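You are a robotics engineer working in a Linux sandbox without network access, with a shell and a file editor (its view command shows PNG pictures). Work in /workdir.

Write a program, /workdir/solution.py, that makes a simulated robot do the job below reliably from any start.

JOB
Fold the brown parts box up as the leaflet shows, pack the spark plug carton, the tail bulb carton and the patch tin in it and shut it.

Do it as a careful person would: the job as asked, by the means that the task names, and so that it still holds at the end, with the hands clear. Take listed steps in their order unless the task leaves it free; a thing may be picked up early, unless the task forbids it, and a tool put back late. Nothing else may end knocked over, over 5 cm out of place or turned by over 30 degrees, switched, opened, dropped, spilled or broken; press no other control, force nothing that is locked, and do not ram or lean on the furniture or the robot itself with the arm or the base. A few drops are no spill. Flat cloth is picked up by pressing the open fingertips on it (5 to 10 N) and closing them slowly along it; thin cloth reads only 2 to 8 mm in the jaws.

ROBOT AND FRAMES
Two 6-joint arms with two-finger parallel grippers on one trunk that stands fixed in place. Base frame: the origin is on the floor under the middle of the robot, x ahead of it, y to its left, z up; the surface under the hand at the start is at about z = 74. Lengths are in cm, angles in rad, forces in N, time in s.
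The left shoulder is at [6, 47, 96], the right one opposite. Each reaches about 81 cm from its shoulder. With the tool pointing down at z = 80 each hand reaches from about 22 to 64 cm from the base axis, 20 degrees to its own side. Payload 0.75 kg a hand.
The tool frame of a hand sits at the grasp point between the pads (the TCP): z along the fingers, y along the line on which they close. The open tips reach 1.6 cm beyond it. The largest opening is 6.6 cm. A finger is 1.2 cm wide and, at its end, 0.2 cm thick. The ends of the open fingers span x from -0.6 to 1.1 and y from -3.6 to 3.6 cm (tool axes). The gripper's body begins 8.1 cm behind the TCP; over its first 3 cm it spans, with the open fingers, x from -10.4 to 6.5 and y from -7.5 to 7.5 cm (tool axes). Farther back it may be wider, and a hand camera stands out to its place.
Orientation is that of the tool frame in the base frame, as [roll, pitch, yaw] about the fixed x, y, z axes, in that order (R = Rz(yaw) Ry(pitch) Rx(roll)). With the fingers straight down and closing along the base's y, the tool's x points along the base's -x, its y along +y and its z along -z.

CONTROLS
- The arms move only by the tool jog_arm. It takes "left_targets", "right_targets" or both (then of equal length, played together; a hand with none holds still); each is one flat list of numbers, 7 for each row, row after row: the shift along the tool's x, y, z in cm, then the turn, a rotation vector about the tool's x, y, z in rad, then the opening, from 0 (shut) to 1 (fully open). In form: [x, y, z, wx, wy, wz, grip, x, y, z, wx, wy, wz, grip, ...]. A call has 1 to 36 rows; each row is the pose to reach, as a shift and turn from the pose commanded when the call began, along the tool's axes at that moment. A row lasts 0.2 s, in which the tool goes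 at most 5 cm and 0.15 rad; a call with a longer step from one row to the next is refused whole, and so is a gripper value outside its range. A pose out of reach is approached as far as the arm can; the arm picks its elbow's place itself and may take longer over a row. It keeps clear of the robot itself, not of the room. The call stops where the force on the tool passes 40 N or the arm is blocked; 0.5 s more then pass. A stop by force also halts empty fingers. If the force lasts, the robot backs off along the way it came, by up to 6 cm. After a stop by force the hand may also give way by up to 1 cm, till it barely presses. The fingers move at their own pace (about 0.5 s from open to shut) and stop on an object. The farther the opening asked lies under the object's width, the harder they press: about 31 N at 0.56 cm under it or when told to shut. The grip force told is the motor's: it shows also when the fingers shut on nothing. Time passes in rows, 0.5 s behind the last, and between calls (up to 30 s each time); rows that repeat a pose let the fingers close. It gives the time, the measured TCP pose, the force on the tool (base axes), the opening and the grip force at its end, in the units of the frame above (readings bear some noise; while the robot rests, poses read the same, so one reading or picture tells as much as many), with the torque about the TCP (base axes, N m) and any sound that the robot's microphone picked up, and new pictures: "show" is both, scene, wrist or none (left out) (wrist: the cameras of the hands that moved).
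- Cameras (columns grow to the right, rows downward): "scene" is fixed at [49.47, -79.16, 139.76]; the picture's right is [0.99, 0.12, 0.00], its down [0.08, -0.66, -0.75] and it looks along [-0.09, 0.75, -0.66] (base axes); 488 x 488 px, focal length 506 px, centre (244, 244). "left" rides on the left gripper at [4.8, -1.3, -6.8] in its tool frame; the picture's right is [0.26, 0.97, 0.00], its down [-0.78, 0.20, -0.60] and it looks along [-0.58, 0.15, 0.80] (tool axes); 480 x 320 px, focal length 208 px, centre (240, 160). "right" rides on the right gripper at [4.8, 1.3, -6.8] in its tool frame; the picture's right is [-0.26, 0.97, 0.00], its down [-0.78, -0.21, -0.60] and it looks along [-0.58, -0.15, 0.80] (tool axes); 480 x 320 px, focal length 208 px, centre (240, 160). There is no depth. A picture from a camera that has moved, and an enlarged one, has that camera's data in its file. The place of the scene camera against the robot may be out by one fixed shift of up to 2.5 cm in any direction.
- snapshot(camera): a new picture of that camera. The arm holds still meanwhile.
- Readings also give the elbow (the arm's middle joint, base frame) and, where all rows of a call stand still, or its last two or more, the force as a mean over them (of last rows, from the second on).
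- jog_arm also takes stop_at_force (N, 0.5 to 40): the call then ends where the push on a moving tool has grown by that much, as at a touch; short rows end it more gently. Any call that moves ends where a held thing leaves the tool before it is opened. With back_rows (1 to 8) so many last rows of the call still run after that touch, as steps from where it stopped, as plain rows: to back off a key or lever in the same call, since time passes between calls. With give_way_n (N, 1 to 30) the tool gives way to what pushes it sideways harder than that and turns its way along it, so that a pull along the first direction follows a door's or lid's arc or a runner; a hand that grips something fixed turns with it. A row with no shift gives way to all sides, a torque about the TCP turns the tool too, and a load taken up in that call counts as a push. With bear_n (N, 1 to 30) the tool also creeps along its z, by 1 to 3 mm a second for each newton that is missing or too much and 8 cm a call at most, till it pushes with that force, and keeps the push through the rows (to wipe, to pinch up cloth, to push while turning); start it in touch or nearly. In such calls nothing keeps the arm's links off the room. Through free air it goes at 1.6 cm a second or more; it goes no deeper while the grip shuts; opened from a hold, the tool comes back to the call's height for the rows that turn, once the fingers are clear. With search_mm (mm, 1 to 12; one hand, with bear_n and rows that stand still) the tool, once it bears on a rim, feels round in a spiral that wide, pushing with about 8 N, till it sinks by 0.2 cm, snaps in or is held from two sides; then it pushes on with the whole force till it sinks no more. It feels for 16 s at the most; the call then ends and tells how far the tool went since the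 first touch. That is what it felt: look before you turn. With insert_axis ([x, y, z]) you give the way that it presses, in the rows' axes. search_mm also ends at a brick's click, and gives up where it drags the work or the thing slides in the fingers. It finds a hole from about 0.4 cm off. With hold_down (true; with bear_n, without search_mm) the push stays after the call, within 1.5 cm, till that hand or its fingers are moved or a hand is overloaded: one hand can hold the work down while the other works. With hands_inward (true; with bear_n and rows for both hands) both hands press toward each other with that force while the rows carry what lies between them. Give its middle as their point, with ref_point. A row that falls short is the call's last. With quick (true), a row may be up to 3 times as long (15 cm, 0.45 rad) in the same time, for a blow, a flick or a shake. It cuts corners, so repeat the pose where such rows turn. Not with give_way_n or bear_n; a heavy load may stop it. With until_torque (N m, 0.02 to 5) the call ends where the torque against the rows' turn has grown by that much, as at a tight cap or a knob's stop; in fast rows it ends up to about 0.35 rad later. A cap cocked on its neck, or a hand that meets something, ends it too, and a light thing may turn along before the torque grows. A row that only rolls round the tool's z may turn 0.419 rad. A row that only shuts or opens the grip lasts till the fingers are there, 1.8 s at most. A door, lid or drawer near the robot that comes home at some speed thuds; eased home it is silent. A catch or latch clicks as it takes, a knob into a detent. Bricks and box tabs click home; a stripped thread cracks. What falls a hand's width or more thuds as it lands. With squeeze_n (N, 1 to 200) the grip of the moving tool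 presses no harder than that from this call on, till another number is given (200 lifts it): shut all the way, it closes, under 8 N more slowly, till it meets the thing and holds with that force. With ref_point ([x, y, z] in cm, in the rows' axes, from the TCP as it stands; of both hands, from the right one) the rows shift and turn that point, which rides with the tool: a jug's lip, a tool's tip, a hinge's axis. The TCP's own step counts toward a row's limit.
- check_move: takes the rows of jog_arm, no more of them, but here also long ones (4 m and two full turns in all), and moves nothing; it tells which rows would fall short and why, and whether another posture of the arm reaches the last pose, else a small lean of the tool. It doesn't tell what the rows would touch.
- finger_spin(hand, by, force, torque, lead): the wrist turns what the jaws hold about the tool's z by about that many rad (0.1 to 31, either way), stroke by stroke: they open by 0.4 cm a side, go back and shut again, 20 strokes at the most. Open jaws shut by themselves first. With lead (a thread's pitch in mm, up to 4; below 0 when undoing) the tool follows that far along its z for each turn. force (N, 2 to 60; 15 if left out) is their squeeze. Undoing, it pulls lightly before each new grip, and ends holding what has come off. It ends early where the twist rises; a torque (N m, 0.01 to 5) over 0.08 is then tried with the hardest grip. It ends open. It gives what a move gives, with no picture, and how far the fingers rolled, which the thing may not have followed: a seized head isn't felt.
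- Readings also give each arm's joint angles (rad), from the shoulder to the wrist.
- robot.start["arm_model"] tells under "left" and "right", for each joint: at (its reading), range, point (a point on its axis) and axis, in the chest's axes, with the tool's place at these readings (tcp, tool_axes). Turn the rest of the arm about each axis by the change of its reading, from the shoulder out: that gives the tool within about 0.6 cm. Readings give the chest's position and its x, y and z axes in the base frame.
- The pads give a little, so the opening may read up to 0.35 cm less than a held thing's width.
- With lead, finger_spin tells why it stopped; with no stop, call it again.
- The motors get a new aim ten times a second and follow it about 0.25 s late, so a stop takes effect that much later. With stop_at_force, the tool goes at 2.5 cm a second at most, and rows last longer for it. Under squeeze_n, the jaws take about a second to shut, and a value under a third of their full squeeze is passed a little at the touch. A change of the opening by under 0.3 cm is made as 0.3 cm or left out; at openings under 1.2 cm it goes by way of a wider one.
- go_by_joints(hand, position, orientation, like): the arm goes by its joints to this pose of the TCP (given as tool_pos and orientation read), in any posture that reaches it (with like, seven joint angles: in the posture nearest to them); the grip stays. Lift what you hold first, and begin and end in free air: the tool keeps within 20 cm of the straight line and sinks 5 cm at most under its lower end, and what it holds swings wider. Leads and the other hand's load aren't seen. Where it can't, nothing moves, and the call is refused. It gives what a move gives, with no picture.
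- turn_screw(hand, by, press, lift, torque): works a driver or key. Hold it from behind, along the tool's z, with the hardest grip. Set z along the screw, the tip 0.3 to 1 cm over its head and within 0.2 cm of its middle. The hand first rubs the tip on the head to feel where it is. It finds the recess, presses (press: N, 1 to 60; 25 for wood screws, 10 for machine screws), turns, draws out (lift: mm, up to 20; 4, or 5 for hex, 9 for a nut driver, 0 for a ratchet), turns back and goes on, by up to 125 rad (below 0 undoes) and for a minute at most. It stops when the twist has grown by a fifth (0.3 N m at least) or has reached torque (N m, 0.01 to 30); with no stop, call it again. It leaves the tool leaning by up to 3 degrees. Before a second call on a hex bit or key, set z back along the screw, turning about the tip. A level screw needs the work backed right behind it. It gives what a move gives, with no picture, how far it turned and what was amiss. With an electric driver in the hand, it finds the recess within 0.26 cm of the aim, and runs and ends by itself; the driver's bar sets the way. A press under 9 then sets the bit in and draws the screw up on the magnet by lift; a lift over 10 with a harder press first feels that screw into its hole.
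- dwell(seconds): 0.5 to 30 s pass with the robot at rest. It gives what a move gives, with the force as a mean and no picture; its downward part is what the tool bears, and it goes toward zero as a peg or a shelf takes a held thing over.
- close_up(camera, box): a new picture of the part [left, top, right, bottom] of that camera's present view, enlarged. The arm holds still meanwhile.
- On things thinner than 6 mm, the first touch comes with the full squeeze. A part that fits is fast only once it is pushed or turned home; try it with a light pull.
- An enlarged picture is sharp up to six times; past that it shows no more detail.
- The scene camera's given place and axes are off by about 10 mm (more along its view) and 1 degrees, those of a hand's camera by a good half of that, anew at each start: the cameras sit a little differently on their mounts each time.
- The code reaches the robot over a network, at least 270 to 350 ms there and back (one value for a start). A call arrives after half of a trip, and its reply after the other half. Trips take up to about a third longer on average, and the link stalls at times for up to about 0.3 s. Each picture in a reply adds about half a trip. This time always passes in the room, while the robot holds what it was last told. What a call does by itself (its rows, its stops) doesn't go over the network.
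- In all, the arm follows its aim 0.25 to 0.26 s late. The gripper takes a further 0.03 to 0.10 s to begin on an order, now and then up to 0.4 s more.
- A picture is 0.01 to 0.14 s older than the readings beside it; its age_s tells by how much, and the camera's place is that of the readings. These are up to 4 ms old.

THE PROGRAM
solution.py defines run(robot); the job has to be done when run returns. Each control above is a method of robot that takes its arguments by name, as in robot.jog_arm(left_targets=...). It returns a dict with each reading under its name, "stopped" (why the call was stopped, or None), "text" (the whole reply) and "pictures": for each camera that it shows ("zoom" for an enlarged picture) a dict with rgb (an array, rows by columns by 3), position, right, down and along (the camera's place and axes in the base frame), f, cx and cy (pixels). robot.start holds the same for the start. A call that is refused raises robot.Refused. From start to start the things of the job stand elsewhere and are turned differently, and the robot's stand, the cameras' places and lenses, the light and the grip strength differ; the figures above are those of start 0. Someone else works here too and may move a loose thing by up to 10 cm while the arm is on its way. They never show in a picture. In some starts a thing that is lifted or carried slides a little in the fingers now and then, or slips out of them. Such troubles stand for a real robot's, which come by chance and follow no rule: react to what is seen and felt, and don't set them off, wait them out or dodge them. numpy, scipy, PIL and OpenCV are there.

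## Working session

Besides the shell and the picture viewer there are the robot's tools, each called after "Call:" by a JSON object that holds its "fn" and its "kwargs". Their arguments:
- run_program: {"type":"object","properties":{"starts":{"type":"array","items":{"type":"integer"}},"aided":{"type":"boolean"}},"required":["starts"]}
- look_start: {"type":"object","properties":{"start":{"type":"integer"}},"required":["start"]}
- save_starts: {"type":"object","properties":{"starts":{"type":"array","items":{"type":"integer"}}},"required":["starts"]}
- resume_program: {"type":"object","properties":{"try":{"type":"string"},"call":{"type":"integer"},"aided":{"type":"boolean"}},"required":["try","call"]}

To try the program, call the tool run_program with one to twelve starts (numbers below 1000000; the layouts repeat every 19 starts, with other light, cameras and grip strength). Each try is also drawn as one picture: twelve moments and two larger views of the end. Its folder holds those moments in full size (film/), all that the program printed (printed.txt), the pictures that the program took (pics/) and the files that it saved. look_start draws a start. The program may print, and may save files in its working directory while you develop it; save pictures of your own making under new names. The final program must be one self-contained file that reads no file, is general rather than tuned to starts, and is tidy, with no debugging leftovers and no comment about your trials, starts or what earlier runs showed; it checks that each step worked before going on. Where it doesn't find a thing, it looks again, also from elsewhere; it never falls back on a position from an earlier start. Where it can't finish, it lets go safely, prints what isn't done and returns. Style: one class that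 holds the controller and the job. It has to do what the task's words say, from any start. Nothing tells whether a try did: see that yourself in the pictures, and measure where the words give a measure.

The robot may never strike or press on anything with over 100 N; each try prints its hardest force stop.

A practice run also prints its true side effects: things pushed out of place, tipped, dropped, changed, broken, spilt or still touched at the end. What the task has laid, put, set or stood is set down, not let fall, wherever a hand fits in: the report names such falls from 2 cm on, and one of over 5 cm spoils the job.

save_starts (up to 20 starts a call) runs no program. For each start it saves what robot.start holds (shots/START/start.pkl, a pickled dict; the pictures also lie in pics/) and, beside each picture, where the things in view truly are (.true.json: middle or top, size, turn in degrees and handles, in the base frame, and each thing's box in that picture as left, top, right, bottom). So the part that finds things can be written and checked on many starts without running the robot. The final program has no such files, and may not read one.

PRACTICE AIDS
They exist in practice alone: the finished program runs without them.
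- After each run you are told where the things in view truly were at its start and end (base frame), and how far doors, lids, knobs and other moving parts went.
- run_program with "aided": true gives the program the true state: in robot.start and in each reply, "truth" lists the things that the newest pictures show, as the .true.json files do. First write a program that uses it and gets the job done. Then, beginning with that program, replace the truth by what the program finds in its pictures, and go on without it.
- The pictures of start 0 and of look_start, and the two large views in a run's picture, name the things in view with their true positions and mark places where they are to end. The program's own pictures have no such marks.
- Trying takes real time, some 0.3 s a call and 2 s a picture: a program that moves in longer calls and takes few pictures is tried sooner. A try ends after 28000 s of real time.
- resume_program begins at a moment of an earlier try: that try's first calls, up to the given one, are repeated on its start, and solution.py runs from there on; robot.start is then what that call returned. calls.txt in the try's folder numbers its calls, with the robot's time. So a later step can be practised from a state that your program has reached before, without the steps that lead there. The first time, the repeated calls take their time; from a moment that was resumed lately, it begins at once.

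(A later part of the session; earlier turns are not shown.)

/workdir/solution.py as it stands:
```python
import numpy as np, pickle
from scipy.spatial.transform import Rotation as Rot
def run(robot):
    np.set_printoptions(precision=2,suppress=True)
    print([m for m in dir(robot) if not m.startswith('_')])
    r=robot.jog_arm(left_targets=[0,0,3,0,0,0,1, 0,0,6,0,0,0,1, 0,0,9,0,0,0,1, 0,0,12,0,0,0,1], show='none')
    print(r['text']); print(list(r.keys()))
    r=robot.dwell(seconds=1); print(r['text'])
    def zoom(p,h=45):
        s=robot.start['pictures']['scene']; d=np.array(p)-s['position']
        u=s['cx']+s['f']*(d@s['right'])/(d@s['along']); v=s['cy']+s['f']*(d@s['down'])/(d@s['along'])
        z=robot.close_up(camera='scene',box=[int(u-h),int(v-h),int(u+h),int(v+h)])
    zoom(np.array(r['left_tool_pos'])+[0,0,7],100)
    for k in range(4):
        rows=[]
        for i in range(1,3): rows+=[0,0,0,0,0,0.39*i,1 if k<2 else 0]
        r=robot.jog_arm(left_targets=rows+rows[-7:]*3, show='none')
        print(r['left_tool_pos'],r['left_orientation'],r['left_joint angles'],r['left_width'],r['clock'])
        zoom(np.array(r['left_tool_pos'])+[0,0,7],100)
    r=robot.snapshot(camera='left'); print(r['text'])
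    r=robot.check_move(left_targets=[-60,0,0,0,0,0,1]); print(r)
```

View /workdir/pics/a.png

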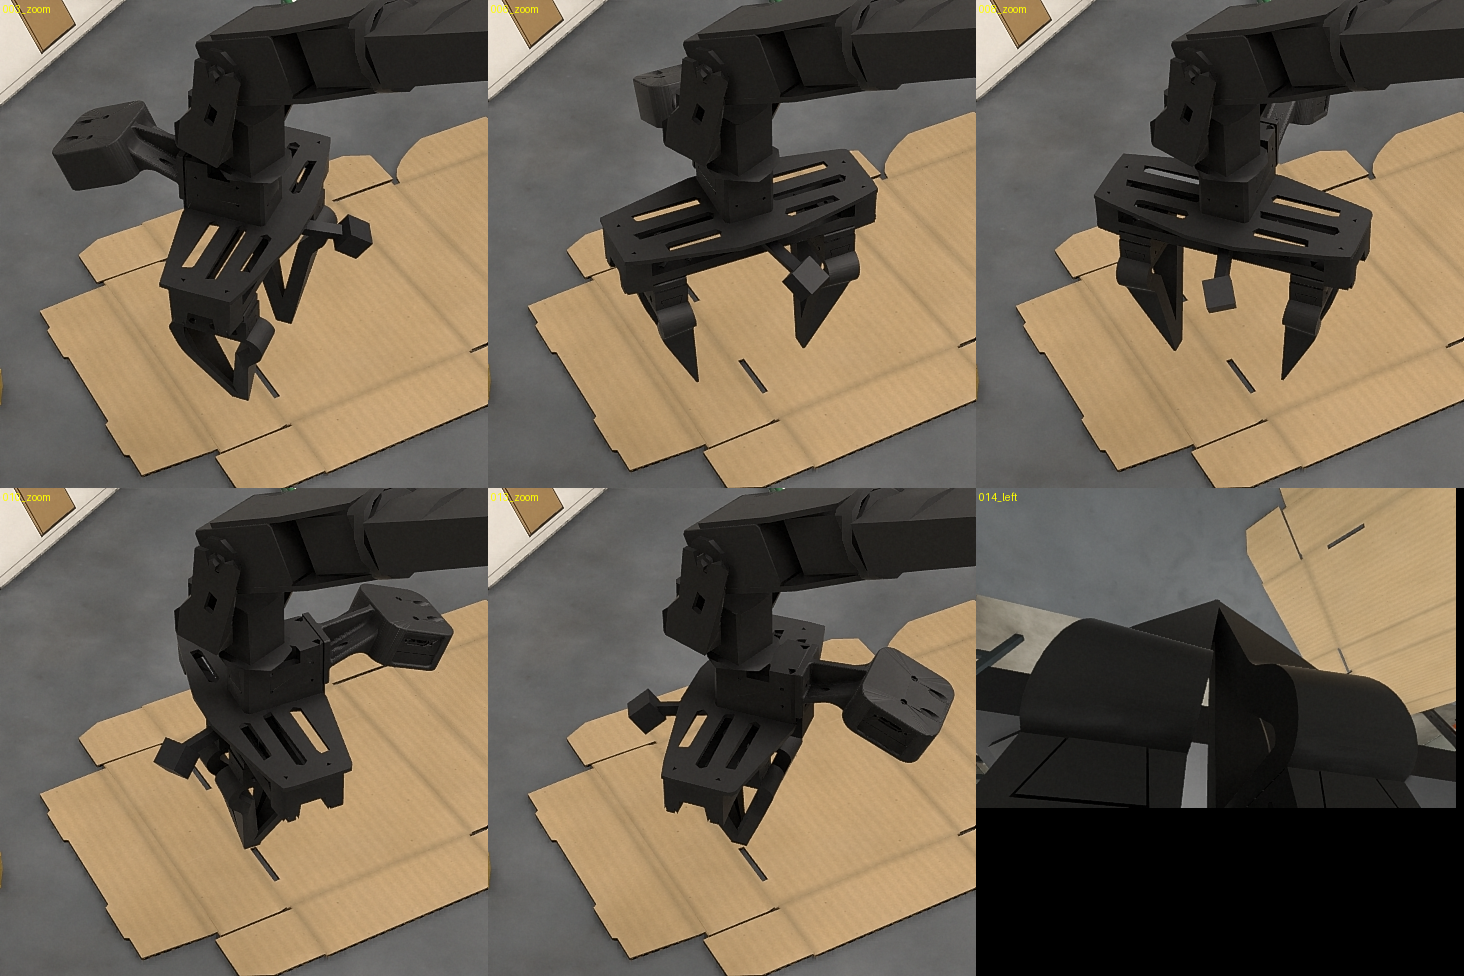

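```bash
cd /workdir; mkdir -p dev; cat > dev/lib.py <<'E'
import numpy as np, pickle, os, sys
from scipy.spatial.transform import Rotation as Rot
np.set_printoptions(precision=2,suppress=True,linewidth=200)
A=np.array
rad=np.radians; deg=np.degrees
def unit(v):
    v=A(v,float); return v/np.linalg.norm(v)
def rotv(v): return Rot.from_rotvec(v).as_matrix()
def vrot(R): return Rot.from_matrix(R).as_rotvec()
def Rz(a): return rotv([0,0,a])
def tool_R(az,tilt,spin=0):
    """tool leaning by tilt (deg) toward azimuth az; spin 0: bracket on top, fingers close across"""
    return Rz(rad(az))@rotv([0,-rad(tilt),0])@np.diag([-1.,1,-1])@Rz(rad(spin))
def frame(z,y):
    z=unit(z); y=A(y,float); y=unit(y-z*(y@z)); return np.stack([np.cross(y,z),y,z],1)
SH={'left':A([6,47,96.]),'right':A([6,-47,96.])}
class Dev:
    def __init__(s,robot):
        s.robot=robot; s.r=robot.start; s.n=0
        s.cmd={h:s.read(h) for h in SH}; s.grip={h:1.0 for h in SH}
        s.truth={}; s.note(s.r)
    def note(s,r):
        s.r=r
        s.seen={}
        t=r.get('truth')
        if t:
            if isinstance(t,dict): t=t.get('things',[])
            for x in t: s.seen[x['name'].replace('brown parts ','').replace('box ','')]=x
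            s.truth.update(s.seen)
        if r.get('stopped'): print('STOPPED',r['stopped'])
        for l in r['text'].split('\n'):
            if 'sound' in l or 'click' in l or 'heard' in l: print('SOUND',l)
        return r
    def call(s,name,**k):
        s.n+=1
        return s.note(getattr(s.robot,name)(**k))
    def read(s,h):
        return A(s.r[h+'_tool_pos'],float),Rot.from_euler('xyz',s.r[h+'_orientation']).as_matrix()
    def rows(s,h,way,step,turn):
        p,R=s.cmd[h]; g=s.grip[h]; out=[]
        for w in way:
            p1=A(w[0],float) if w[0] is not None else p; R1=w[1] if len(w)>1 and w[1] is not None else R; g1=w[2] if len(w)>2 and w[2] is not None else g
            v=vrot(R.T@R1); n=max(1,int(np.ceil(max(np.linalg.norm(p1-p)/step,np.linalg.norm(v)/turn))))
            for i in range(1,n+1): out.append((p+(p1-p)*i/n,R@rotv(v*i/n),g1))
            p,R,g=p1,R1,g1
        return out
    def go(s,step=3.5,turn=0.14,rest=0,show='none',left=None,right=None,**kw):
        rows={h:s.rows(h,w,step,turn) for h,w in (('left',left),('right',right)) if w}
        n=max(map(len,rows.values()))+rest
        for h in rows: rows[h]+=[rows[h][-1]]*(n-len(rows[h]))
        for k in range(0,n,36):
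            a={}
            for h in rows:
                p,R=s.cmd[h]; f=[]
                for p1,R1,g in rows[h][k:k+36]: f+=list(R.T@(p1-p))+list(vrot(R.T@R1))+[g]
                a[h+'_targets']=[float(x) for x in f]; s.cmd[h]=(p1,R1); s.grip[h]=g
            s.call('jog_arm',show=show if k+36>=n else 'none',**a,**kw)
        return s.r
    def rep(s,h,tag=''):
        p,R=s.read(h); pc,Rc=s.cmd[h]
        print(s.n,tag,h[0],'p',p,'err',p-pc,'rot',deg(vrot(R@Rc.T)).round(1),'F',A(s.r.get(h+'_mean force',s.r[h+'_force'])).round(1),'w',s.r[h+'_width'])
    def zoom(s,p,h=60):
        c=s.robot.start['pictures']['scene'] if not hasattr(s,'scene') else s.scene
        d=A(p)-c['position']; z=d@c['along']
        u=c['cx']+c['f']*(d@c['right'])/z; v=c['cy']+c['f']*(d@c['down'])/z; h=h*c['f']/z
        u=np.clip(u,h,488-h); v=np.clip(v,h,488-h)
        r=s.r
        s.call('close_up',camera='scene',box=[int(u-h),int(v-h),int(u+h),int(v+h)])
        z=s.r; s.r=r
        return z
    def angles(s,tag=''):
        b=s.seen.get('box')
        print(s.n,tag,{k:v['now'] for k,v in s.seen.items() if 'now' in v and abs(v['now'])>0.4},b and (b['centre'],b['yaw'],b['tilt']))
    def B(s,x,y,z=0):
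        b=s.truth['box']; return A([b['centre'][0],b['centre'][1],74.0])+Rz(rad(b['yaw']))@A([x,y,z],float)
E
cat > dev/e1.py <<'E'
def run(robot):
    d=Dev(robot)
    print(os.getcwd(), os.path.exists('/workdir/dev/lib.py'), type(robot.start.get('truth')))
    RL=tool_R(-70,30)
    d.go(left=[(d.B(0,-2,6),RL,0)],right=[([30,-15,90],tool_R(60,20))],rest=2); d.rep('left'); d.rep('right')
    for z in [3,2.5,2,1.5,1,0.5,0,-0.5,-1,-1.5,-1,-0.5,0,0.5,1,1.5,2,3]:
        d.go(left=[(d.B(0,-2,z),)],rest=2); d.rep('left',z)
    for x in [0.25,0.5,0.75,1,2,1.75,1.5,1.25,1,0]:
        d.go(left=[(d.B(x,-2,3),)],rest=2); d.rep('left',x)
    d.zoom(d.B(0,0,0),15); d.angles()
    print(d.r['text'])
E
cat dev/lib.py dev/e1.py > solution.py
```

```text
(no output)
```

Call:
{"fn": "run_program", "kwargs": {"starts": [11], "aided": true}}

```text
start 11: the program ran to its end; ended at 45 s after 30 calls; force stops 0; side effects: none; picture: runs/005_start11/film.png
truly, at the start (base frame, cm): brown parts box middle [44.5, 6.3, 74.1], turned 180.0 degrees; spark plug carton middle [37.9, 43.3, 75.2], turned -113.0 degrees; brown parts box inside top [44.5, 6.1, 74.3], turned 180.0 degrees; tail bulb carton middle [64.9, 19.1, 75.3], turned 61.0 degrees; patch tin middle [54.6, -40.4, 75.0], turned -101.0 degrees; brown parts box right lid wing middle [33.2, -13.9, 74.1], turned to 0.0 degrees (shut 90.0, open 0.0); brown parts box right back ear middle [32.2, -3.8, 74.1], turned to 0.0 degrees (shut 90.0, open 0.0); brown parts box lid middle [44.3, -13.6, 74.1], turned to 0.0 degrees (shut 90.0, open 0.0); brown parts box right front ear middle [32.3, 16.6, 74.1], turned to -0.0 degrees (shut 90.0, open 0.0); brown parts box back wall middle [44.4, -3.9,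 74.1], turned to -0.0 degrees (shut 90.0, open 0.0); brown parts box inner wall middle [44.6, 22.3, 74.1], turned to -0.0 degrees (shut 90.0, open 0.0); brown parts box lid flap middle [44.3, -22.9, 74.1], turned to 0.0 degrees (shut 90.0, open 0.0); brown parts box wall top middle [44.6, 19.4, 74.1], turned to -0.0 degrees (shut 90.0, open 0.0); brown parts box front wall middle [44.5, 16.5, 74.1], turned to -0.0 degrees (shut 90.0, open 0.0); brown parts box right side middle [32.3, 6.4, 74.1], turned to 0.0 degrees (shut 90.0, open 0.0); brown parts box left lid wing middle [55.5, -14.0, 74.1], turned to 0.0 degrees (shut 90.0, open 0.0)
truly, at the end (base frame, cm): brown parts box middle [49.4, 1.9, 74.2], turned 180.0 degrees; spark plug carton middle [37.9, 43.3, 75.2], turned -113.0 degrees; brown parts box inside top [49.4, 1.8, 74.3], turned 180.0 degrees; tail bulb carton middle [64.9, 19.1, 75.3], turned 61.0 degrees; patch tin middle [54.6, -40.4, 75.0], turned -101.0 degrees; brown parts box front wall middle [49.5, 12.1, 74.2], turned to 0.0 degrees (shut 90.0, open 0.0); brown parts box wall top middle [49.5, 15.0, 74.2], turned to -0.0 degrees (shut 90.0, open 0.0); brown parts box left side middle [61.6, 1.9, 74.2], turned to 0.0 degrees (shut 90.0, open 0.0); brown parts box back wall middle [49.4, -8.3, 74.1], turned to -0.0 degrees (shut 90.0, open 0.0); brown parts box right side middle [37.2, 2.0, 74.2], turned to 0.2 degrees (shut 90.0, open 0.0); brown parts box inner wall middle [49.5, 17.9, 74.2], turned to -0.0 degrees (shut 90.0, open 0.0); brown parts box left front ear middle [61.7, 12.1, 74.2], turned to 0.0 degrees (shut 90.0, open 0.0); brown parts box right front ear middle [37.3, 12.2, 74.2], turned to 0.0 degrees (shut 90.0, open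 0.0); brown parts box left back ear middle [61.6, -8.3, 74.2], turned to 0.0 degrees (shut 90.0, open 0.0); brown parts box right lid wing middle [38.2, -18.3, 74.2], turned to 0.0 degrees (shut 90.0, open 0.0); brown parts box right back ear middle [37.2, -8.2, 74.2], turned to 0.1 degrees (shut 90.0, open 0.0)
truly, parts that move: brown parts box right lid wing turns from 90 (shut) to 0 (open) degrees: 0 at the start, 0 to 0 on the way, 0 at the end; brown parts box right back ear turns from 90 (shut) to 0 (open) degrees: 0 at the start, 0 to 0.1 on the way, 0.1 at the end; brown parts box lid turns from 90 (shut) to 0 (open) degrees: 0 at the start, 0 to 0 on the way, 0 at the end; brown parts box right front ear turns from 90 (shut) to 0 (open) degrees: -0 at the start, -0 to -0 on the way, 0 at the end; brown parts box back wall turns from 90 (shut) to 0 (open) degrees: -0 at the start, -0 to -0 on the way, -0 at the end; brown parts box inner wall turns from 90 (shut) to 0 (open) degrees: -0 at the start, -0 to -0 on the way, -0 at the end; brown parts box lid flap turns from 90 (shut) to 0 (open) degrees: 0 at the start, 0 to 0 on the way, 0 at the end; brown parts box wall top turns from 90 (shut) to 0 (open) degrees: -0 at the start, -0 to -0 on the way, -0 at the end
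[ 0.56 -0.7   2.09] rot [-1.5 -1.1  0.4] F [-7.5  7.1 17.9] w 0.0
14 0 l p [49.8   3.58 75.63] err [ 0.37 -0.52  1.63] rot [-1.1 -0.7  0.4] F [-6.3  5.6 13.6] w 0.0
15 0.5 l p [50.    3.44 75.61] err [ 0.17 -0.36  1.11] rot [-0.6 -0.5  0.3] F [-5.4  4.5  9.5] w 0.0
16 1 l p [50.03  3.42 75.63] err [-0.   -0.18  0.63] rot [-0.3 -0.2  0.3] F [-4.9  3.8  6.1] w 0.0
17 1.5 l p [50.01  3.45 75.65] err [-0.02 -0.15  0.15] rot [ 0.2 -0.  -0.1] F [-2.5  1.6  1.3] w 0.0
18 2 l p [49.98  3.5  75.67] err [-0.05 -0.1  -0.33] rot [0.2 0.2 0.1] F [0.1 0.1 2.3] w 0.0
19 3 l p [49.72  3.71 75.66] err [-0.21  0.01 -1.34] rot [ 0.8  0.7 -0.1] F [ 3.4 -3.1 -1.9] w 0.0
20 0.25 l p [49.4   3.99 75.67] err [-0.18  0.19 -1.33] rot [1.1 1.  0.1] F [ 4.  -3.4 -1.7] w 0.0
21 0.5 l p [49.29  4.12 75.66] err [ 0.06  0.31 -1.34] rot [1.  0.9 0.3] F [ 4.1 -3.3 -0.9] w 0.0
22 0.75 l p [49.06  4.24 75.68] err [ 0.07  0.33 -1.32] rot [1.  0.9 0.3] F [ 4.4 -3.2 -0.7] w 0.0
23 1 l p [48.62  4.31 75.68] err [-0.02  0.39 -1.32] rot [1.1 1.  0.3] F [ 4.  -2.8 -1.8] w 0.0
24 2 l p [47.35  4.23 75.69] err [-0.15  0.33 -1.31] rot [1.1 1.  0.2] F [ 3.5 -2.9 -1.8] w 0.0
25 1.75 l p [47.35  4.22 75.73] err [-0.3   0.32 -1.27] rot [1.1 1.  0.2] F [ 1.2 -1.  -1.4] w 0.0
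26 1.5 l p [47.39  4.17 75.87] err [-0.51  0.27 -1.13] rot [1.  1.  0.1] F [-0.9  0.7 -1.6] w 0.0
27 1.25 l p [47.76  4.03 76.29] err [-0.39  0.13 -0.71] rot [0.7 0.6 0.1] F [-1.5  1.  -0.2] w 0.0
28 1 l p [48.1   3.93 76.63] err [-0.3   0.03 -0.37] rot [ 0.5  0.4 -0. ] F [-1.7  1.6  0.1] w 0.0
29 0 l p [49.25  3.87 77.15] err [-0.15 -0.03  0.15] rot [ 0.2 -0.  -0.1] F [-3.1  2.5  1.1] w 0.0
30  {} ([49.4, 1.9, 74.2], 180.0, 0)
clock: 44.1
left_tool_pos: [49.25, 3.87, 77.15]
left_orientation: [3.14, 0.52, 1.918]
left_force: [-3.5, 3.1, 0.5]
left_mean force: [-3.09, 2.48, 1.1]
left_ft_torque: [-0.04, -0.04, 0.04]
left_width: 0.0
left_finger_force: 25.4
left_joint angles: [0.703, 0.88, 0.0, 1.257, 0.452, 0.593, -0.845]
left_elbow: [26.51, 29.62, 110.51]
right_tool_pos: [29.92, -15.01, 89.89]
right_orientation: [-3.142, 0.347, -2.098]
right_force: [0.2, 0.1, -0.3]
right_mean force: [0.69, 0.65, 0.08]
right_ft_torque: [-0.04, 0.01, -0.01]
right_width: 6.6
right_finger_force: 0.0
right_joint angles: [0.906, 0.08, 0.0, 2.082, 0.08, 0.635, -0.194]
right_elbow: [11.09, -40.42, 125.4]
left joints allow a turn about the tool's z of: [2.094, -3.84]
chest position: [0.0, 0.01, 95.99]
chest axes: [[1.0, 0.0, 0.0], [0.0, 1.0, 0.0], [0.0, 0.0, 1.0]]
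```

```bash
cd /workdir; head -15 runs/005_start11/printed.txt
```

```text
/workdir/runs/005_start11 True <class 'list'>
1  l p [44.16  8.33 80.04] err [-0.34  0.03  0.04] rot [ 0.4  0.3 -0.3] F [-2.   1.4  1. ] w 0.0
1  r p [ 29.89 -14.86  89.65] err [-0.11  0.14 -0.35] rot [-0.4  0.3 -0.1] F [ 1.6  2.6 -0.5] w 6.6
2 3 l p [44.33  8.24 77.04] err [-0.17 -0.06  0.04] rot [ 0.3  0.3 -0.1] F [-1.6  1.4  1.2] w 0.0
3 2.5 l p [44.36  8.21 76.67] err [-0.14 -0.09  0.17] rot [ 0.3  0.2 -0.2] F [-1.4  1.1  1.3] w 0.0
4 2 l p [44.36  8.22 76.23] err [-0.14 -0.08  0.23] rot [ 0.3  0.2 -0. ] F [-1.5  1.2  1.7] w 0.0
5 1.5 l p [44.35  8.22 75.75] err [-0.15 -0.08  0.25] rot [ 0.3  0.2 -0.2] F [-1.6  1.   1.3] w 0.0
6 1 l p [44.42  8.14 75.66] err [-0.08 -0.16  0.66] rot [-0.1 -0.  -0.1] F [-2.8  3.1  5.9] w 0.0
7 0.5 l p [44.64  7.96 75.62] err [ 0.14 -0.24  1.12] rot [-0.5 -0.4  0.1] F [-5.   4.9 12.4] w 0.0
8 0 l p [45.13  7.52 75.64] err [ 0.33 -0.48  1.64] rot [-0.9 -0.8  0.1] F [-6.3  5.9 16.7] w 0.0
9 -0.5 l p [45.81  6.91 75.62] err [ 0.61 -0.69  2.12] rot [-1.5 -1.2  0.4] F [-7.3  7.  19.4] w 0.0
10 -1 l p [46.73  6.13 75.61] err [ 0.7  -0.87  2.61] rot [-1.8 -1.6  0.4] F [-8.7  7.6 22. ] w 0.0
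11 -1.5 l p [47.87  5.18 75.6 ] err [ 1.04 -1.02  3.1 ] rot [-2.3 -2.   0.6] F [-9.8  8.5 25.1] w 0.0
12 -1 l p [48.77  4.42 75.6 ] err [ 0.74 -0.88  2.6 ] rot [-1.8 -1.5  0.5] F [-8.2  7.8 21.4] w 0.0
13 -0.5 l p [49.39  3.9  75.59] err [ 0.56 -0.7   2.09] rot [-1.5 -1.1  0.4] F [-7.5  7.1 17.9] w 0.0
```

```bash
cd /workdir; cat > dev/e2.py <<'E'
def run(robot):
    d=Dev(robot); log=[]
    rng=np.random.default_rng(1)
    c=d.B(0,0,0)
    def lg():
        r={k:v for k,v in d.r.items() if k not in('pictures','text')}
        log.append((dict(d.cmd),r))
    lg()
    for it in range(14):
        pl=A([rng.uniform(34,52),rng.uniform(10,25),rng.uniform(82,95)]); pr=A([rng.uniform(34,52),-rng.uniform(10,25),rng.uniform(82,95)])
        Rl=tool_R(-rng.uniform(20,100),rng.uniform(20,50),rng.uniform(-90,90)); Rr=tool_R(rng.uniform(20,100),rng.uniform(20,50),rng.uniform(-90,90))
        d.go(left=[(pl,Rl)],right=[(pr,Rr)],rest=3); lg()
        for k in range(4):
            pl=pl+rng.normal(0,1,3); pr=pr+rng.normal(0,1,3)
            d.go(left=[(pl,)],right=[(pr,)],rest=3); lg()
        d.call('dwell',seconds=2); lg()
    pickle.dump((robot.start['arm_model'],log),open('log.pkl','wb'))
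E
cat dev/lib.py dev/e2.py > solution.py
```

```text
(no output)
```

Call:
{"fn": "run_program", "kwargs": {"starts": [11], "aided": true}}

```text
start 11: the program ran to its end; ended at 187 s after 84 calls; force stops 0; side effects: none; picture: runs/006_start11/film.png
truly, at the start (base frame, cm): brown parts box middle [44.5, 6.3, 74.1], turned 180.0 degrees; spark plug carton middle [37.9, 43.3, 75.2], turned -113.0 degrees; brown parts box inside top [44.5, 6.1, 74.3], turned 180.0 degrees; tail bulb carton middle [64.9, 19.1, 75.3], turned 61.0 degrees; patch tin middle [54.6, -40.4, 75.0], turned -101.0 degrees; brown parts box right lid wing middle [33.2, -13.9, 74.1], turned to 0.0 degrees (shut 90.0, open 0.0); brown parts box right back ear middle [32.2, -3.8, 74.1], turned to 0.0 degrees (shut 90.0, open 0.0); brown parts box lid middle [44.3, -13.6, 74.1], turned to 0.0 degrees (shut 90.0, open 0.0); brown parts box right front ear middle [32.3, 16.6, 74.1], turned to -0.0 degrees (shut 90.0, open 0.0); brown parts box back wall middle [44.4, -3.9, 74.1], turned to -0.0 degrees (shut 90.0, open 0.0); brown parts box inner wall middle [44.6, 22.3, 74.1], turned to -0.0 degrees (shut 90.0, open 0.0); brown parts box lid flap middle [44.3, -22.9, 74.1], turned to 0.0 degrees (shut 90.0, open 0.0); brown parts box wall top middle [44.6, 19.4, 74.1], turned to -0.0 degrees (shut 90.0, open 0.0); brown parts box front wall middle [44.5, 16.5, 74.1], turned to -0.0 degrees (shut 90.0, open 0.0); brown parts box right side middle [32.3, 6.4, 74.1], turned to 0.0 degrees (shut 90.0, open 0.0); brown parts box left lid wing middle [55.5, -14.0, 74.1], turned to 0.0 degrees (shut 90.0, open 0.0)
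truly, at the end (base frame, cm): brown parts box middle [44.5, 6.3, 74.1], turned 180.0 degrees; spark plug carton middle [37.9, 43.3, 75.2], turned -113.0 degrees; brown parts box inside top [44.5, 6.1, 74.3], turned 180.0 degrees; tail bulb carton middle [64.9, 19.1, 75.3], turned 61.0 degrees; patch tin middle [54.6, -40.4, 75.0], turned -101.0 degrees; brown parts box inner wall middle [44.6, 22.3, 74.1], turned to -0.0 degrees (shut 90.0, open 0.0); brown parts box wall top middle [44.6, 19.4, 74.1], turned to -0.0 degrees (shut 90.0, open 0.0); brown parts box front wall middle [44.5, 16.5, 74.1], turned to -0.0 degrees (shut 90.0, open 0.0); brown parts box right front ear middle [32.3, 16.6, 74.1], turned to -0.0 degrees (shut 90.0, open 0.0); brown parts box lid flap middle [44.3, -22.9, 74.1], turned to 0.0 degrees (shut 90.0, open 0.0); brown parts box left lid wing middle [55.5, -14.0, 74.1], turned to 0.0 degrees (shut 90.0, open 0.0); brown parts box lid middle [44.3, -13.6, 74.1], turned to 0.0 degrees (shut 90.0, open 0.0); brown parts box right side middle [32.3, 6.4, 74.1], turned to 0.0 degrees (shut 90.0, open 0.0); brown parts box left front ear middle [56.7, 16.5, 74.1], turned to -0.0 degrees (shut 90.0, open 0.0); brown parts box left back ear middle [56.6, -4.0, 74.1], turned to 0.0 degrees (shut 90.0, open 0.0); brown parts box back wall middle [44.4, -3.9, 74.1], turned to -0.0 degrees (shut 90.0, open 0.0)
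truly, parts that move: brown parts box right lid wing turns from 90 (shut) to 0 (open) degrees: 0 at the start, 0 to 0 on the way, 0 at the end; brown parts box right back ear turns from 90 (shut) to 0 (open) degrees: 0 at the start, 0 to 0 on the way, 0 at the end; brown parts box lid turns from 90 (shut) to 0 (open) degrees: 0 at the start, 0 to 0 on the way, 0 at the end; brown parts box right front ear turns from 90 (shut) to 0 (open) degrees: -0 at the start, -0 to -0 on the way, -0 at the end; brown parts box back wall turns from 90 (shut) to 0 (open) degrees: -0 at the start, -0 to -0 on the way, -0 at the end; brown parts box inner wall turns from 90 (shut) to 0 (open) degrees: -0 at the start, -0 to -0 on the way, -0 at the end; brown parts box lid flap turns from 90 (shut) to 0 (open) degrees: 0 at the start, 0 to 0 on the way, 0 at the end; brown parts box wall top turns from 90 (shut) to 0 (open) degrees: -0 at the start, -0 to -0 on the way, -0 at the end
```

```bash
cd /workdir; cat > dev/kin.py <<'E'
UPPER,FORE,HAND=30.594,30.0,20.0
def fk(h,q):
    """q: six joints. returns p,R,points,axes"""
    s=-1 if h=='left' else 1
    R0=Rz(s*q[0]); ey=R0[:,1]; S=SH[h]
    R1=R0@rotv([0,q[1],0]); E=S+R1@A([0.,0,UPPER])
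    R2=R1@rotv([0,q[2]+E0,0]); W=E+R2@A([0,0,FORE])
    R3=R2@Rz(S3[h]*q[3]); R4=R3@rotv([0,q[4],0]); R5=R4@Rz(s*q[5]*S5)
    P=W+R5[:,2]*HAND
    return P,R5,[S,S,E,W,W,W],[s*A([0,0,1.]),ey,ey,S3[h]*R2[:,2],R3[:,1],s*S5*R4[:,2]]
E
cat > tools/fit1.py <<'E'
exec(open('dev/lib.py').read())
am,log=pickle.load(open('runs/006_start11/log.pkl','rb'))
def poe(m,q):
    p=A(m['tcp'],float); R=A(m['tool_axes']).T
    pts=[A(x,float) for x in m['point']]; ax=[A(x,float) for x in m['axis']]
    for i in range(7):
        if i==2: continue
        Q=rotv(unit(ax[i])*(q[i]-m['at'][i])); c=pts[i]
        p=c+Q@(p-c); R=Q@R
        for j in range(i+1,7): pts[j]=c+Q@(pts[j]-c); ax[j]=Q@ax[j]
    return p+[0,0,96],R,pts,ax
for h in SH:
    p,R,pts,ax=poe(am[h],np.zeros(7)); print(h,p,R,A(pts),A(ax),sep='\n')
    e=[];er=[]
    for c,r in log:
        p,R,_,_=poe(am[h],r[h+'_joint angles']); e.append(p-r[h+'_tool_pos']); er.append(deg(vrot(R@Rot.from_euler('xyz',r[h+'_orientation']).as_matrix().T)))
    print(np.mean(e,0),np.std(e,0),np.mean(er,0),np.std(er,0))
E
python3 tools/fit1.py
```

```text
left
[ 11.94  47.01 175.97]
[[ 1.  0. -0.]
 [-0.  1.  0.]
 [ 0. -0.  1.]]
[[ 6.   47.   -4.8 ]
 [ 6.   47.    0.  ]
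 [ 6.   47.    0.  ]
 [11.95 47.   30.  ]
 [11.95 47.   50.  ]
 [11.95 47.   60.  ]
 [11.95 47.01 70.48]]
[[ 0.  0. -1.]
 [ 0.  1.  0.]
 [ 0.  0.  0.]
 [ 0.  1. -0.]
 [ 0. -0. -1.]
 [ 0.  1. -0.]
 [-0. -0. -1.]]
[0.   0.01 0.01] [0.03 0.03 0.04] [ 0.02 -0.   -0.01] [0.04 0.05 0.06]
right
[ 11.94 -47.   175.97]
[[ 1. -0. -0.]
 [ 0.  1.  0.]
 [ 0.  0.  1.]]
[[  6.   -47.    -4.81]
 [  6.   -47.     0.  ]
 [  6.   -47.     0.  ]
 [ 11.95 -47.    30.  ]
 [ 11.95 -47.    50.  ]
 [ 11.95 -47.    60.  ]
 [ 11.95 -47.    70.47]]
[[ 0.  0.  1.]
 [-0.  1.  0.]
 [ 0.  0.  0.]
 [-0.  1. -0.]
 [-0. -0.  1.]
 [-0.  1. -0.]
 [-0.  0.  1.]]
[-0.    0.01  0.01] [0.03 0.03 0.03] [ 0.01 -0.01  0.  ] [0.05 0.06 0.06]
```

```bash
cd /workdir; cat > dev/kin.py <<'E'
ELB=A([5.95,0,30.]); FORE=30.; HAND=19.97
QLO=A([-3.05,-1.81,0.035,-3.05,-1.83,-3.05]); QHI=A([3.05,1.22,3.1,3.05,2.2,3.05])
def Ry(a):
    c,s=np.cos(a),np.sin(a); return A([[c,0,s],[0,1,0],[-s,0,c]])
def Rz(a):
    c,s=np.cos(a),np.sin(a); return A([[c,-s,0],[s,c,0],[0,0,1.]])
def joints(h,r):
    q=A(r[h+'_joint angles'])[[0,1,3,4,5,6]]
    return q*([-1,1,1,-1,1,-1] if h=='left' else 1)
def fk(h,q,jac=False):
    R0=Rz(q[0]); S=SH[h]; R1=R0@Ry(q[1]); E=S+R1@ELB
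    R2=R1@Ry(q[2]); W=E+R2[:,2]*FORE
    R3=R2@Rz(q[3]); R4=R3@Ry(q[4]); R=R4@Rz(q[5]); P=W+R[:,2]*HAND
    if not jac: return P,R
    ax=A([[0,0,1.],R0[:,1],R0[:,1],R2[:,2],R3[:,1],R[:,2]]); pt=A([S,S,E,W,W,W])
    return P,R,np.vstack([np.cross(ax,P-pt).T,ax.T])
def ik(h,P,R,near=None):
    W=P-R[:,2]*HAND-SH[h]; q0=np.arctan2(W[1],W[0]); r=np.hypot(W[0],W[1]); d=np.hypot(r,W[2]); U=np.linalg.norm(ELB); off=np.arctan2(ELB[0],ELB[2])
    c=(d*d-U*U-FORE*FORE)/(2*U*FORE)
    if abs(c)>1: return None
    b=np.arccos(c); q1=np.arctan2(r,W[2])-np.arctan2(FORE*np.sin(b),U+FORE*np.cos(b))-off; q2=b+off
    M=(Rz(q0)@Ry(q1+q2)).T@R
    q4=np.arccos(np.clip(M[2,2],-1,1)); q3=np.arctan2(M[1,2],M[0,2]); q5=np.arctan2(M[2,1],-M[2,0])
    w=lambda a:(a+np.pi)%(2*np.pi)-np.pi
    c=[A([q0,q1,q2,q3,q4,q5]),A([q0,q1,q2,w(q3+np.pi),-q4,w(q5+np.pi)])]
    if near is None: return c[0]
    return min(c,key=lambda q:np.abs(q-near).sum())
E
cat > tools/fit2.py <<'E'
exec(open('dev/lib.py').read()); exec(open('dev/kin.py').read())
am,log=pickle.load(open('runs/006_start11/log.pkl','rb'))
np.set_printoptions(precision=1,suppress=True,linewidth=200)
for h in SH:
    D=[];T=[];V=[];prev=None
    for k,(c,r) in enumerate(log):
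        q=joints(h,r); qc=ik(h,*c[h],q); P,R,J=fk(h,q,True)
        F=A(r.get(h+'_mean force',r[h+'_force'])); tau=J[:3].T@F/100+J[3:].T@A(r[h+'_ft_torque'])
        if prev is not None:
            D.append(q-qc);T.append(tau);V.append(qc-prev)
            if k<26 and h=='left': print(k,(qc-prev)*1000,(q-qc)*1000,tau)
        prev=qc
    D,T,V=A(D),A(T),A(V)
    for j in range(6):
        c=np.polyfit(D[:,j],T[:,j],1); print(h,j,'k',c,'corr',np.corrcoef(D[:,j],T[:,j])[0,1].round(2),'range',D[:,j].min().round(4),D[:,j].max().round(4),'pos',np.median(D[V[:,j]>0.02,j]).round(4),'neg',np.median(D[V[:,j]<-0.02,j]).round(4))
E
python3 tools/fit2.py
```

```text
1 [ 377.6  300.6  385.7 -808.6 -754.4 2629.5] [-4.9 -6.8  7.7 -6.5 -2.4  3.5] [-0.3  0.   0.7  0.1  0.4  0. ]
2 [-10.2  -4.1  29.8 -22.4 -22.9  20.6] [ 0.3 -2.7 -7.1 -7.1  2.4  5.9] [ 0.2 -0.5 -0.7 -0.1 -0.1  0. ]
3 [-13.4 -15.5  27.3 -12.5 -14.9   3.9] [ 3.7 12.8 -8.4 -4.7  5.3  5. ] [ 0.1 -0.  -0.7 -0.1 -0.3  0. ]
4 [-76.2 -37.6  75.4 -50.1 -64.   -7.3] [ 2.9 14.4 -6.8 -1.5  6.3  7.3] [ 0.2  0.3 -0.7 -0.  -0.4  0.1]
5 [ -4.   64.4 -96.9  31.7  18.7 -43.8] [ 1.9 -9.9  5.2 -3.2 -0.4  2.2] [ 0.1 -0.1  0.5  0.1  0.2 -0. ]
6 [0. 0. 0. 0. 0. 0.] [ 1.9 -7.9  3.2 -3.2  1.6  2.2] [-0.1  0.   0.7  0.1  0.3 -0. ]
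7 [ -237.4    -6.5   162.7 -2080.4  -483.4  1106.3] [  1.4  -5.4  -7.5  17.2  -7.  -20.1] [-0.  -0.4 -0.3  0.   0.2  0. ]
8 [  31.5  -10.5    2.1  131.9   -3.4 -107.9] [ -2.2   5.1  -6.6  12.3  -5.6 -15.3] [-0.1  0.1 -0.5 -0.1  0.2 -0.1]
9 [ -9.9   2.5 -55.7  79.3 -51.8 -88.3] [  2.7   2.6   7.2  30.9  -3.7 -33. ] [ 0.2  0.5  0.5 -0.  -0.2 -0. ]
10 [  7.2  24.5   6.6 -46.9  30.5  53.1] [ -4.4 -14.9   0.5  30.8 -12.2 -32.1] [-0.1 -0.6 -0.2 -0.   0.1 -0. ]
11 [ 21.6  41.8  10.7 -17.1  53.6  35.4] [ -3.   -9.7  -8.2  17.9 -11.8 -18.5] [ 0.1 -0.7 -0.6 -0.   0.2  0. ]
12 [0. 0. 0. 0. 0. 0.] [ -3.   -7.7  -6.2  16.9  -9.8 -18.5] [-0.1 -0.5 -0.4  0.   0.1  0. ]
13 [  205.4    26.6  -172.2  1735.5   531.3 -1705.5] [-2.4 -8.3  4.9 -4.6 -3.1  1.1] [-0.3 -0.1  0.5  0.1  0.3 -0. ]
14 [ 24.6  28.1 -23.1   5.2  11.9  18.1] [ -6.  -11.4   9.1  -6.8  -2.9  -5. ] [-0.3  0.1  0.7  0.2  0.3  0. ]
15 [ 14.   18.2 -31.6  17.6  14.8  -9.9] [ -5.  -10.6   9.6  -8.3  -3.7   2.9] [-0.4 -0.2  0.7  0.1  0.4  0. ]
16 [ -0.5  32.3   6.6 -35.6 -19.4  48.7] [ -4.5 -11.9   3.1  -0.7   4.7  -1.9] [-0.2 -0.3 -0.  -0.   0.2  0. ]
17 [ 14.6 -38.1  15.4  26.9  19.4 -22. ] [ -5.1  18.2  -2.3 -10.7  -3.7   6.1] [ 0.3  0.5 -0.6 -0.1 -0.6 -0. ]
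18 [0. 0. 0. 0. 0. 0.] [ -5.1  16.2  -2.3 -10.7  -3.7   6.1] [ 0.4  0.5 -0.5 -0.1 -0.5 -0. ]
19 [ -519.8  -155.8   131.4  1715.5  -485.1 -2428.4] [ -0.3  11.    4.3 -17.2   3.4  17.5] [-0.1  0.5  0.3 -0.1 -0.  -0. ]
20 [  4.9 109.9 -82.5  56.9 -23.1 -55.4] [-3.2 -7.8  4.9  4.9  8.5 -2.1] [ 0.1  0.   0.6 -0.1  0.3 -0. ]
21 [ -15.4   -5.3   54.2  152.8  -27.  -169.8] [ 3.2 -2.6 -9.3 -4.9  9.5  6.7] [ 0.  -0.2 -0.4 -0.  -0.1 -0.1]
22 [ -3.7  -5.1  19.8  51.8  -7.3 -56.2] [  3.9   2.6 -11.1  -9.6   9.8  10.9] [ 0.1 -0.  -0.6  0.  -0.  -0. ]
23 [-18.7  47.3 -37.   48.9   3.3 -65.5] [  1.6  -6.8  -1.1 -11.5   6.6  13.4] [ 0.3 -0.3  0.5 -0.1  0.2 -0. ]
24 [0. 0. 0. 0. 0. 0.] [  1.6  -6.8  -2.1 -11.5   6.6  13.4] [ 0.1 -0.4  0.4 -0.   0.2  0. ]
25 [  302.   -126.4  -379.4 -1211.7   448.7  3083.2] [-5.4  6.6  5.3  3.2 -2.2 -1.8] [-0.1  0.3  0.6  0.1  0.3  0.1]
left 0 k [ 4.1 -0. ] corr 0.31 range -0.0206 0.0379 pos -0.0022 neg 0.0119
left 1 k [ 9. -0.] corr 0.46 range -0.0158 0.0605 pos -0.0068 neg 0.0182
left 2 k [2.5 0.1] corr 0.13 range -0.1004 0.012 pos -0.0093 neg 0.0042
left 3 k [-0.  0.] corr -0.03 range -2.8075 0.5177 pos -0.0096 neg 0.0045
left 4 k [0.3 0. ] corr 0.05 range -0.0186 0.2897 pos 0.0001 neg 0.0061
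left 5 k [ 0. -0.] corr 0.11 range -0.4251 2.907 pos -0.0018 neg 0.0109
right 0 k [18.9  0. ] corr 0.29 range -0.0058 0.005 pos -0.0023 neg 0.0013
right 1 k [15.6  0.1] corr 0.58 range -0.0145 0.0222 pos -0.0074 neg 0.0127
right 2 k [79. -0.] corr 0.83 range -0.01 0.0167 pos -0.0054 neg 0.0056
right 3 k [ 0.4 -0. ] corr 0.06 range -0.0043 0.0298 pos 0.0071 neg 0.0104
right 4 k [-10.2   0. ] corr -0.14 range -0.0073 0.0145 pos 0.001 neg 0.0074
right 5 k [-0.5 -0. ] corr -0.15 range -0.0302 0.0044 pos -0.0082 neg -0.0039
```

```bash
cd /workdir; cat > dev/lib.py <<'E'
import numpy as np, pickle, os, sys
from scipy.spatial.transform import Rotation as Rot
np.set_printoptions(precision=2,suppress=True,linewidth=200)
A=np.array
rad=np.radians; deg=np.degrees
SH={'left':A([6,47,96.]),'right':A([6,-47,96.])}
def unit(v):
    v=A(v,float); return v/np.linalg.norm(v)
def rotv(v): return Rot.from_rotvec(v).as_matrix()
def vrot(R): return Rot.from_matrix(R).as_rotvec()
E
cat dev/kin.py >> dev/lib.py; cat >> dev/lib.py <<'E'
def tool_R(az,tilt,spin=0):
    """tool leaning by tilt (deg) toward azimuth az; spin 0: bracket on top, fingers close across"""
    return Rz(rad(az))@Ry(-rad(tilt))@np.diag([-1.,1,-1])@Rz(rad(spin))
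def frame(z,y):
    z=unit(z); y=A(y,float); y=unit(y-z*(y@z)); return np.stack([np.cross(y,z),y,z],1)
FRIC=A([.003,.010,.007,.002,.003,.002]); SAG=A([0,.002,0,0,.001,0])
PARTS=['right side','left side','right front ear','left front ear','right back ear','left back ear','front wall','wall top','inner wall','back wall','lid','right lid wing','left lid wing','lid flap']
SHORT=['Rs','Ls','Rfe','Lfe','Rbe','Lbe','fw','top','in','bw','lid','Rw','Lw','flap']
class Dev:
    def __init__(s,robot):
        s.robot=robot; s.r=robot.start; s.n=0; s.scene=robot.start['pictures']['scene']
        s.cmd={h:(s.read(h)[0]+[0,0,.3],np.diag([-1.,1,-1])) for h in SH}; s.grip={h:1.0 for h in SH}
        s.aim={h:s.read(h) for h in SH}; s.dirn={h:np.zeros(6) for h in SH}
        s.truth={}; s.note(s.r); s.fix()
    def note(s,r):
        if 'left_tool_pos' in r: s.r=r
        s.seen={}
        for x in r.get('truth') or []: s.seen[x['name'].replace('brown parts ','').replace('box ','')]=x
        s.truth.update(s.seen)
        if r.get('stopped'): print('STOPPED',r['stopped'])
        for l in r['text'].split('\n'):
            if 'sound' in l or 'click' in l or 'heard' in l or 'short' in l: print('NOTE',l)
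        return r
    def call(s,name,**k):
        s.n+=1
        return s.note(getattr(s.robot,name)(**k))
    def read(s,h):
        return A(s.r[h+'_tool_pos'],float),Rot.from_euler('xyz',s.r[h+'_orientation']).as_matrix()
    def rows(s,h,way,step,turn):
        p,R=s.aim[h]; g=s.grip[h]; out=[]; q=joints(h,s.r); qq=ik(h,p,R,q); q=q if qq is None else qq
        for w in way:
            p1=A(w[0],float) if w[0] is not None else p; R1=w[1] if len(w)>1 and w[1] is not None else R; g1=w[2] if len(w)>2 and w[2] is not None else g
            v=vrot(R.T@R1); n=max(1,int(np.ceil(max(np.linalg.norm(p1-p)/step,np.linalg.norm(v)/turn))))
            for i in range(1,n+1):
                pp,RR=p+(p1-p)*i/n,R@rotv(v*i/n); q1=ik(h,pp,RR,q)
                if q1 is None or (q1<QLO).any() or (q1>QHI).any(): print('UNREACH',h,pp,q1)
                else:
                    s.dirn[h]=np.clip(s.dirn[h]+(q1-q)/0.002,-1,1); q=q1
                    pp,RR=fk(h,q1+s.dirn[h]*FRIC-SAG)
                out.append((pp,RR,g1))
            p,R,g=p1,R1,g1
        s.aim[h]=(p,R)
        return out
    def go(s,left=None,right=None,step=3.0,turn=0.11,rest=1,show='none',**kw):
        rows={h:s.rows(h,w,step,turn) for h,w in (('left',left),('right',right)) if w}
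        n=max(map(len,rows.values()))+rest
        for h in rows: rows[h]+=[rows[h][-1]]*(n-len(rows[h]))
        for k in range(0,n,36):
            a={}
            for h in rows:
                p,R=s.cmd[h]; f=[]
                for p1,R1,g in rows[h][k:k+36]: f+=list(R.T@(p1-p))+list(vrot(R.T@R1))+[g]
                a[h+'_targets']=[float(x) for x in f]; s.cmd[h]=(p1,R1); s.grip[h]=g
            s.call('jog_arm',show=show if k+36>=n else 'none',**a,**kw)
        return s.r
    def tip(s,h,way,loc=(0,0,1.6),**kw):
        """way of (point in box frame, R, grip) for the tool point loc"""
        R=s.aim[h][1]; out=[]
        for w in way:
            R=w[1] if len(w)>1 and w[1] is not None else R
            out.append((s.B(*w[0])-R@A(loc),R,w[2] if len(w)>2 else None))
        if kw.pop('dry',False): return out
        return s.go(**{h:out},**kw)
    def rep(s,h,tag='',loc=(0,0,1.6)):
        p,R=s.read(h); pc,Rc=s.aim[h]
        print(s.n,tag,h[0],'tip',s.toB(p+R@A(loc)),'err',s.bR.T@(p-pc),'F',(s.bR.T@A(s.r.get(h+'_mean force',s.r[h+'_force']))).round(1),s.ang())
    def zoom(s,p=None,h=18):
        c=s.scene; p=s.B(0,0,3) if p is None else p
        d=A(p)-c['position']; z=d@c['along']
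        u=c['cx']+c['f']*(d@c['right'])/z; v=c['cy']+c['f']*(d@c['down'])/z; h=h*c['f']/z
        u=np.clip(u,h,488-h); v=np.clip(v,h,488-h)
        return s.call('close_up',camera='scene',box=[int(u-h),int(v-h),int(u+h),int(v+h)])
    def ang(s):
        b=s.seen.get('box'); t=' '.join(f"{k}={s.seen[n]['now']:.0f}" for k,n in zip(SHORT,PARTS) if n in s.seen and abs(s.seen[n]['now'])>0.5)
        if b:
            c=s.toB(b['centre']); t+=f" box({c[0]:.1f},{c[1]:.1f},{c[2]:.1f}) y{b['yaw']:.0f} t{b['tilt']}"
        return t
    def fix(s):
        b=s.truth['box']; s.bc=A([b['centre'][0],b['centre'][1],74.0]); s.bR=Rz(rad(b['yaw']))
    def B(s,x,y,z=0): return s.bc+s.bR@A([x,y,z],float)
    def toB(s,p): return s.bR.T@(A(p)-s.bc)
E
cat > dev/e3.py <<'E'
def run(robot):
    d=Dev(robot)
    RL=tool_R(-60,30)
    RR=frame([np.sin(rad(25)),0.25,-np.cos(rad(25))],[1,0,0])   # outer finger = -y
    RR=frame([np.sin(rad(25)),0.25,-np.cos(rad(25))],[-1,0,0]); loc=(0,3.3,1.6)
    d.go(left=d.tip('left',[((0,-3,4),RL,0)],dry=True),right=d.tip('right',[((16.3,2,4),RR,1)],loc,dry=True)); d.rep('left'); d.rep('right',loc=loc)
    d.tip('left',[((0,-3,-1.2),)],step=1); d.rep('left')
    d.tip('right',[((16.3,2,1),),((16.3,2,-.4),)],loc,step=1); d.rep('right',loc=loc)
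    for x in (15.5,15,14.5,14):
        d.tip('right',[((x,2,-.4),)],loc,step=.5); d.rep('right',x,loc=loc)
    d.zoom(h=20)
    for a in (5,10,20,30,45,60,75,90):
        r=4.3
        d.tip('right',[((9.65+r*np.cos(rad(a)),2,-.2+r*np.sin(rad(a))),)],loc,step=.5); d.rep('right',a,loc=loc)
        if a in(30,90): d.zoom(h=20)
    for x in (11,13,15):
        d.tip('right',[((x,2,4),)],loc,step=1); d.rep('right',x,loc=loc)
    d.zoom(h=20)
    d.call('dwell',seconds=10); d.rep('right')
E
cat dev/lib.py dev/e3.py > solution.py
```

```text
(no output)
```

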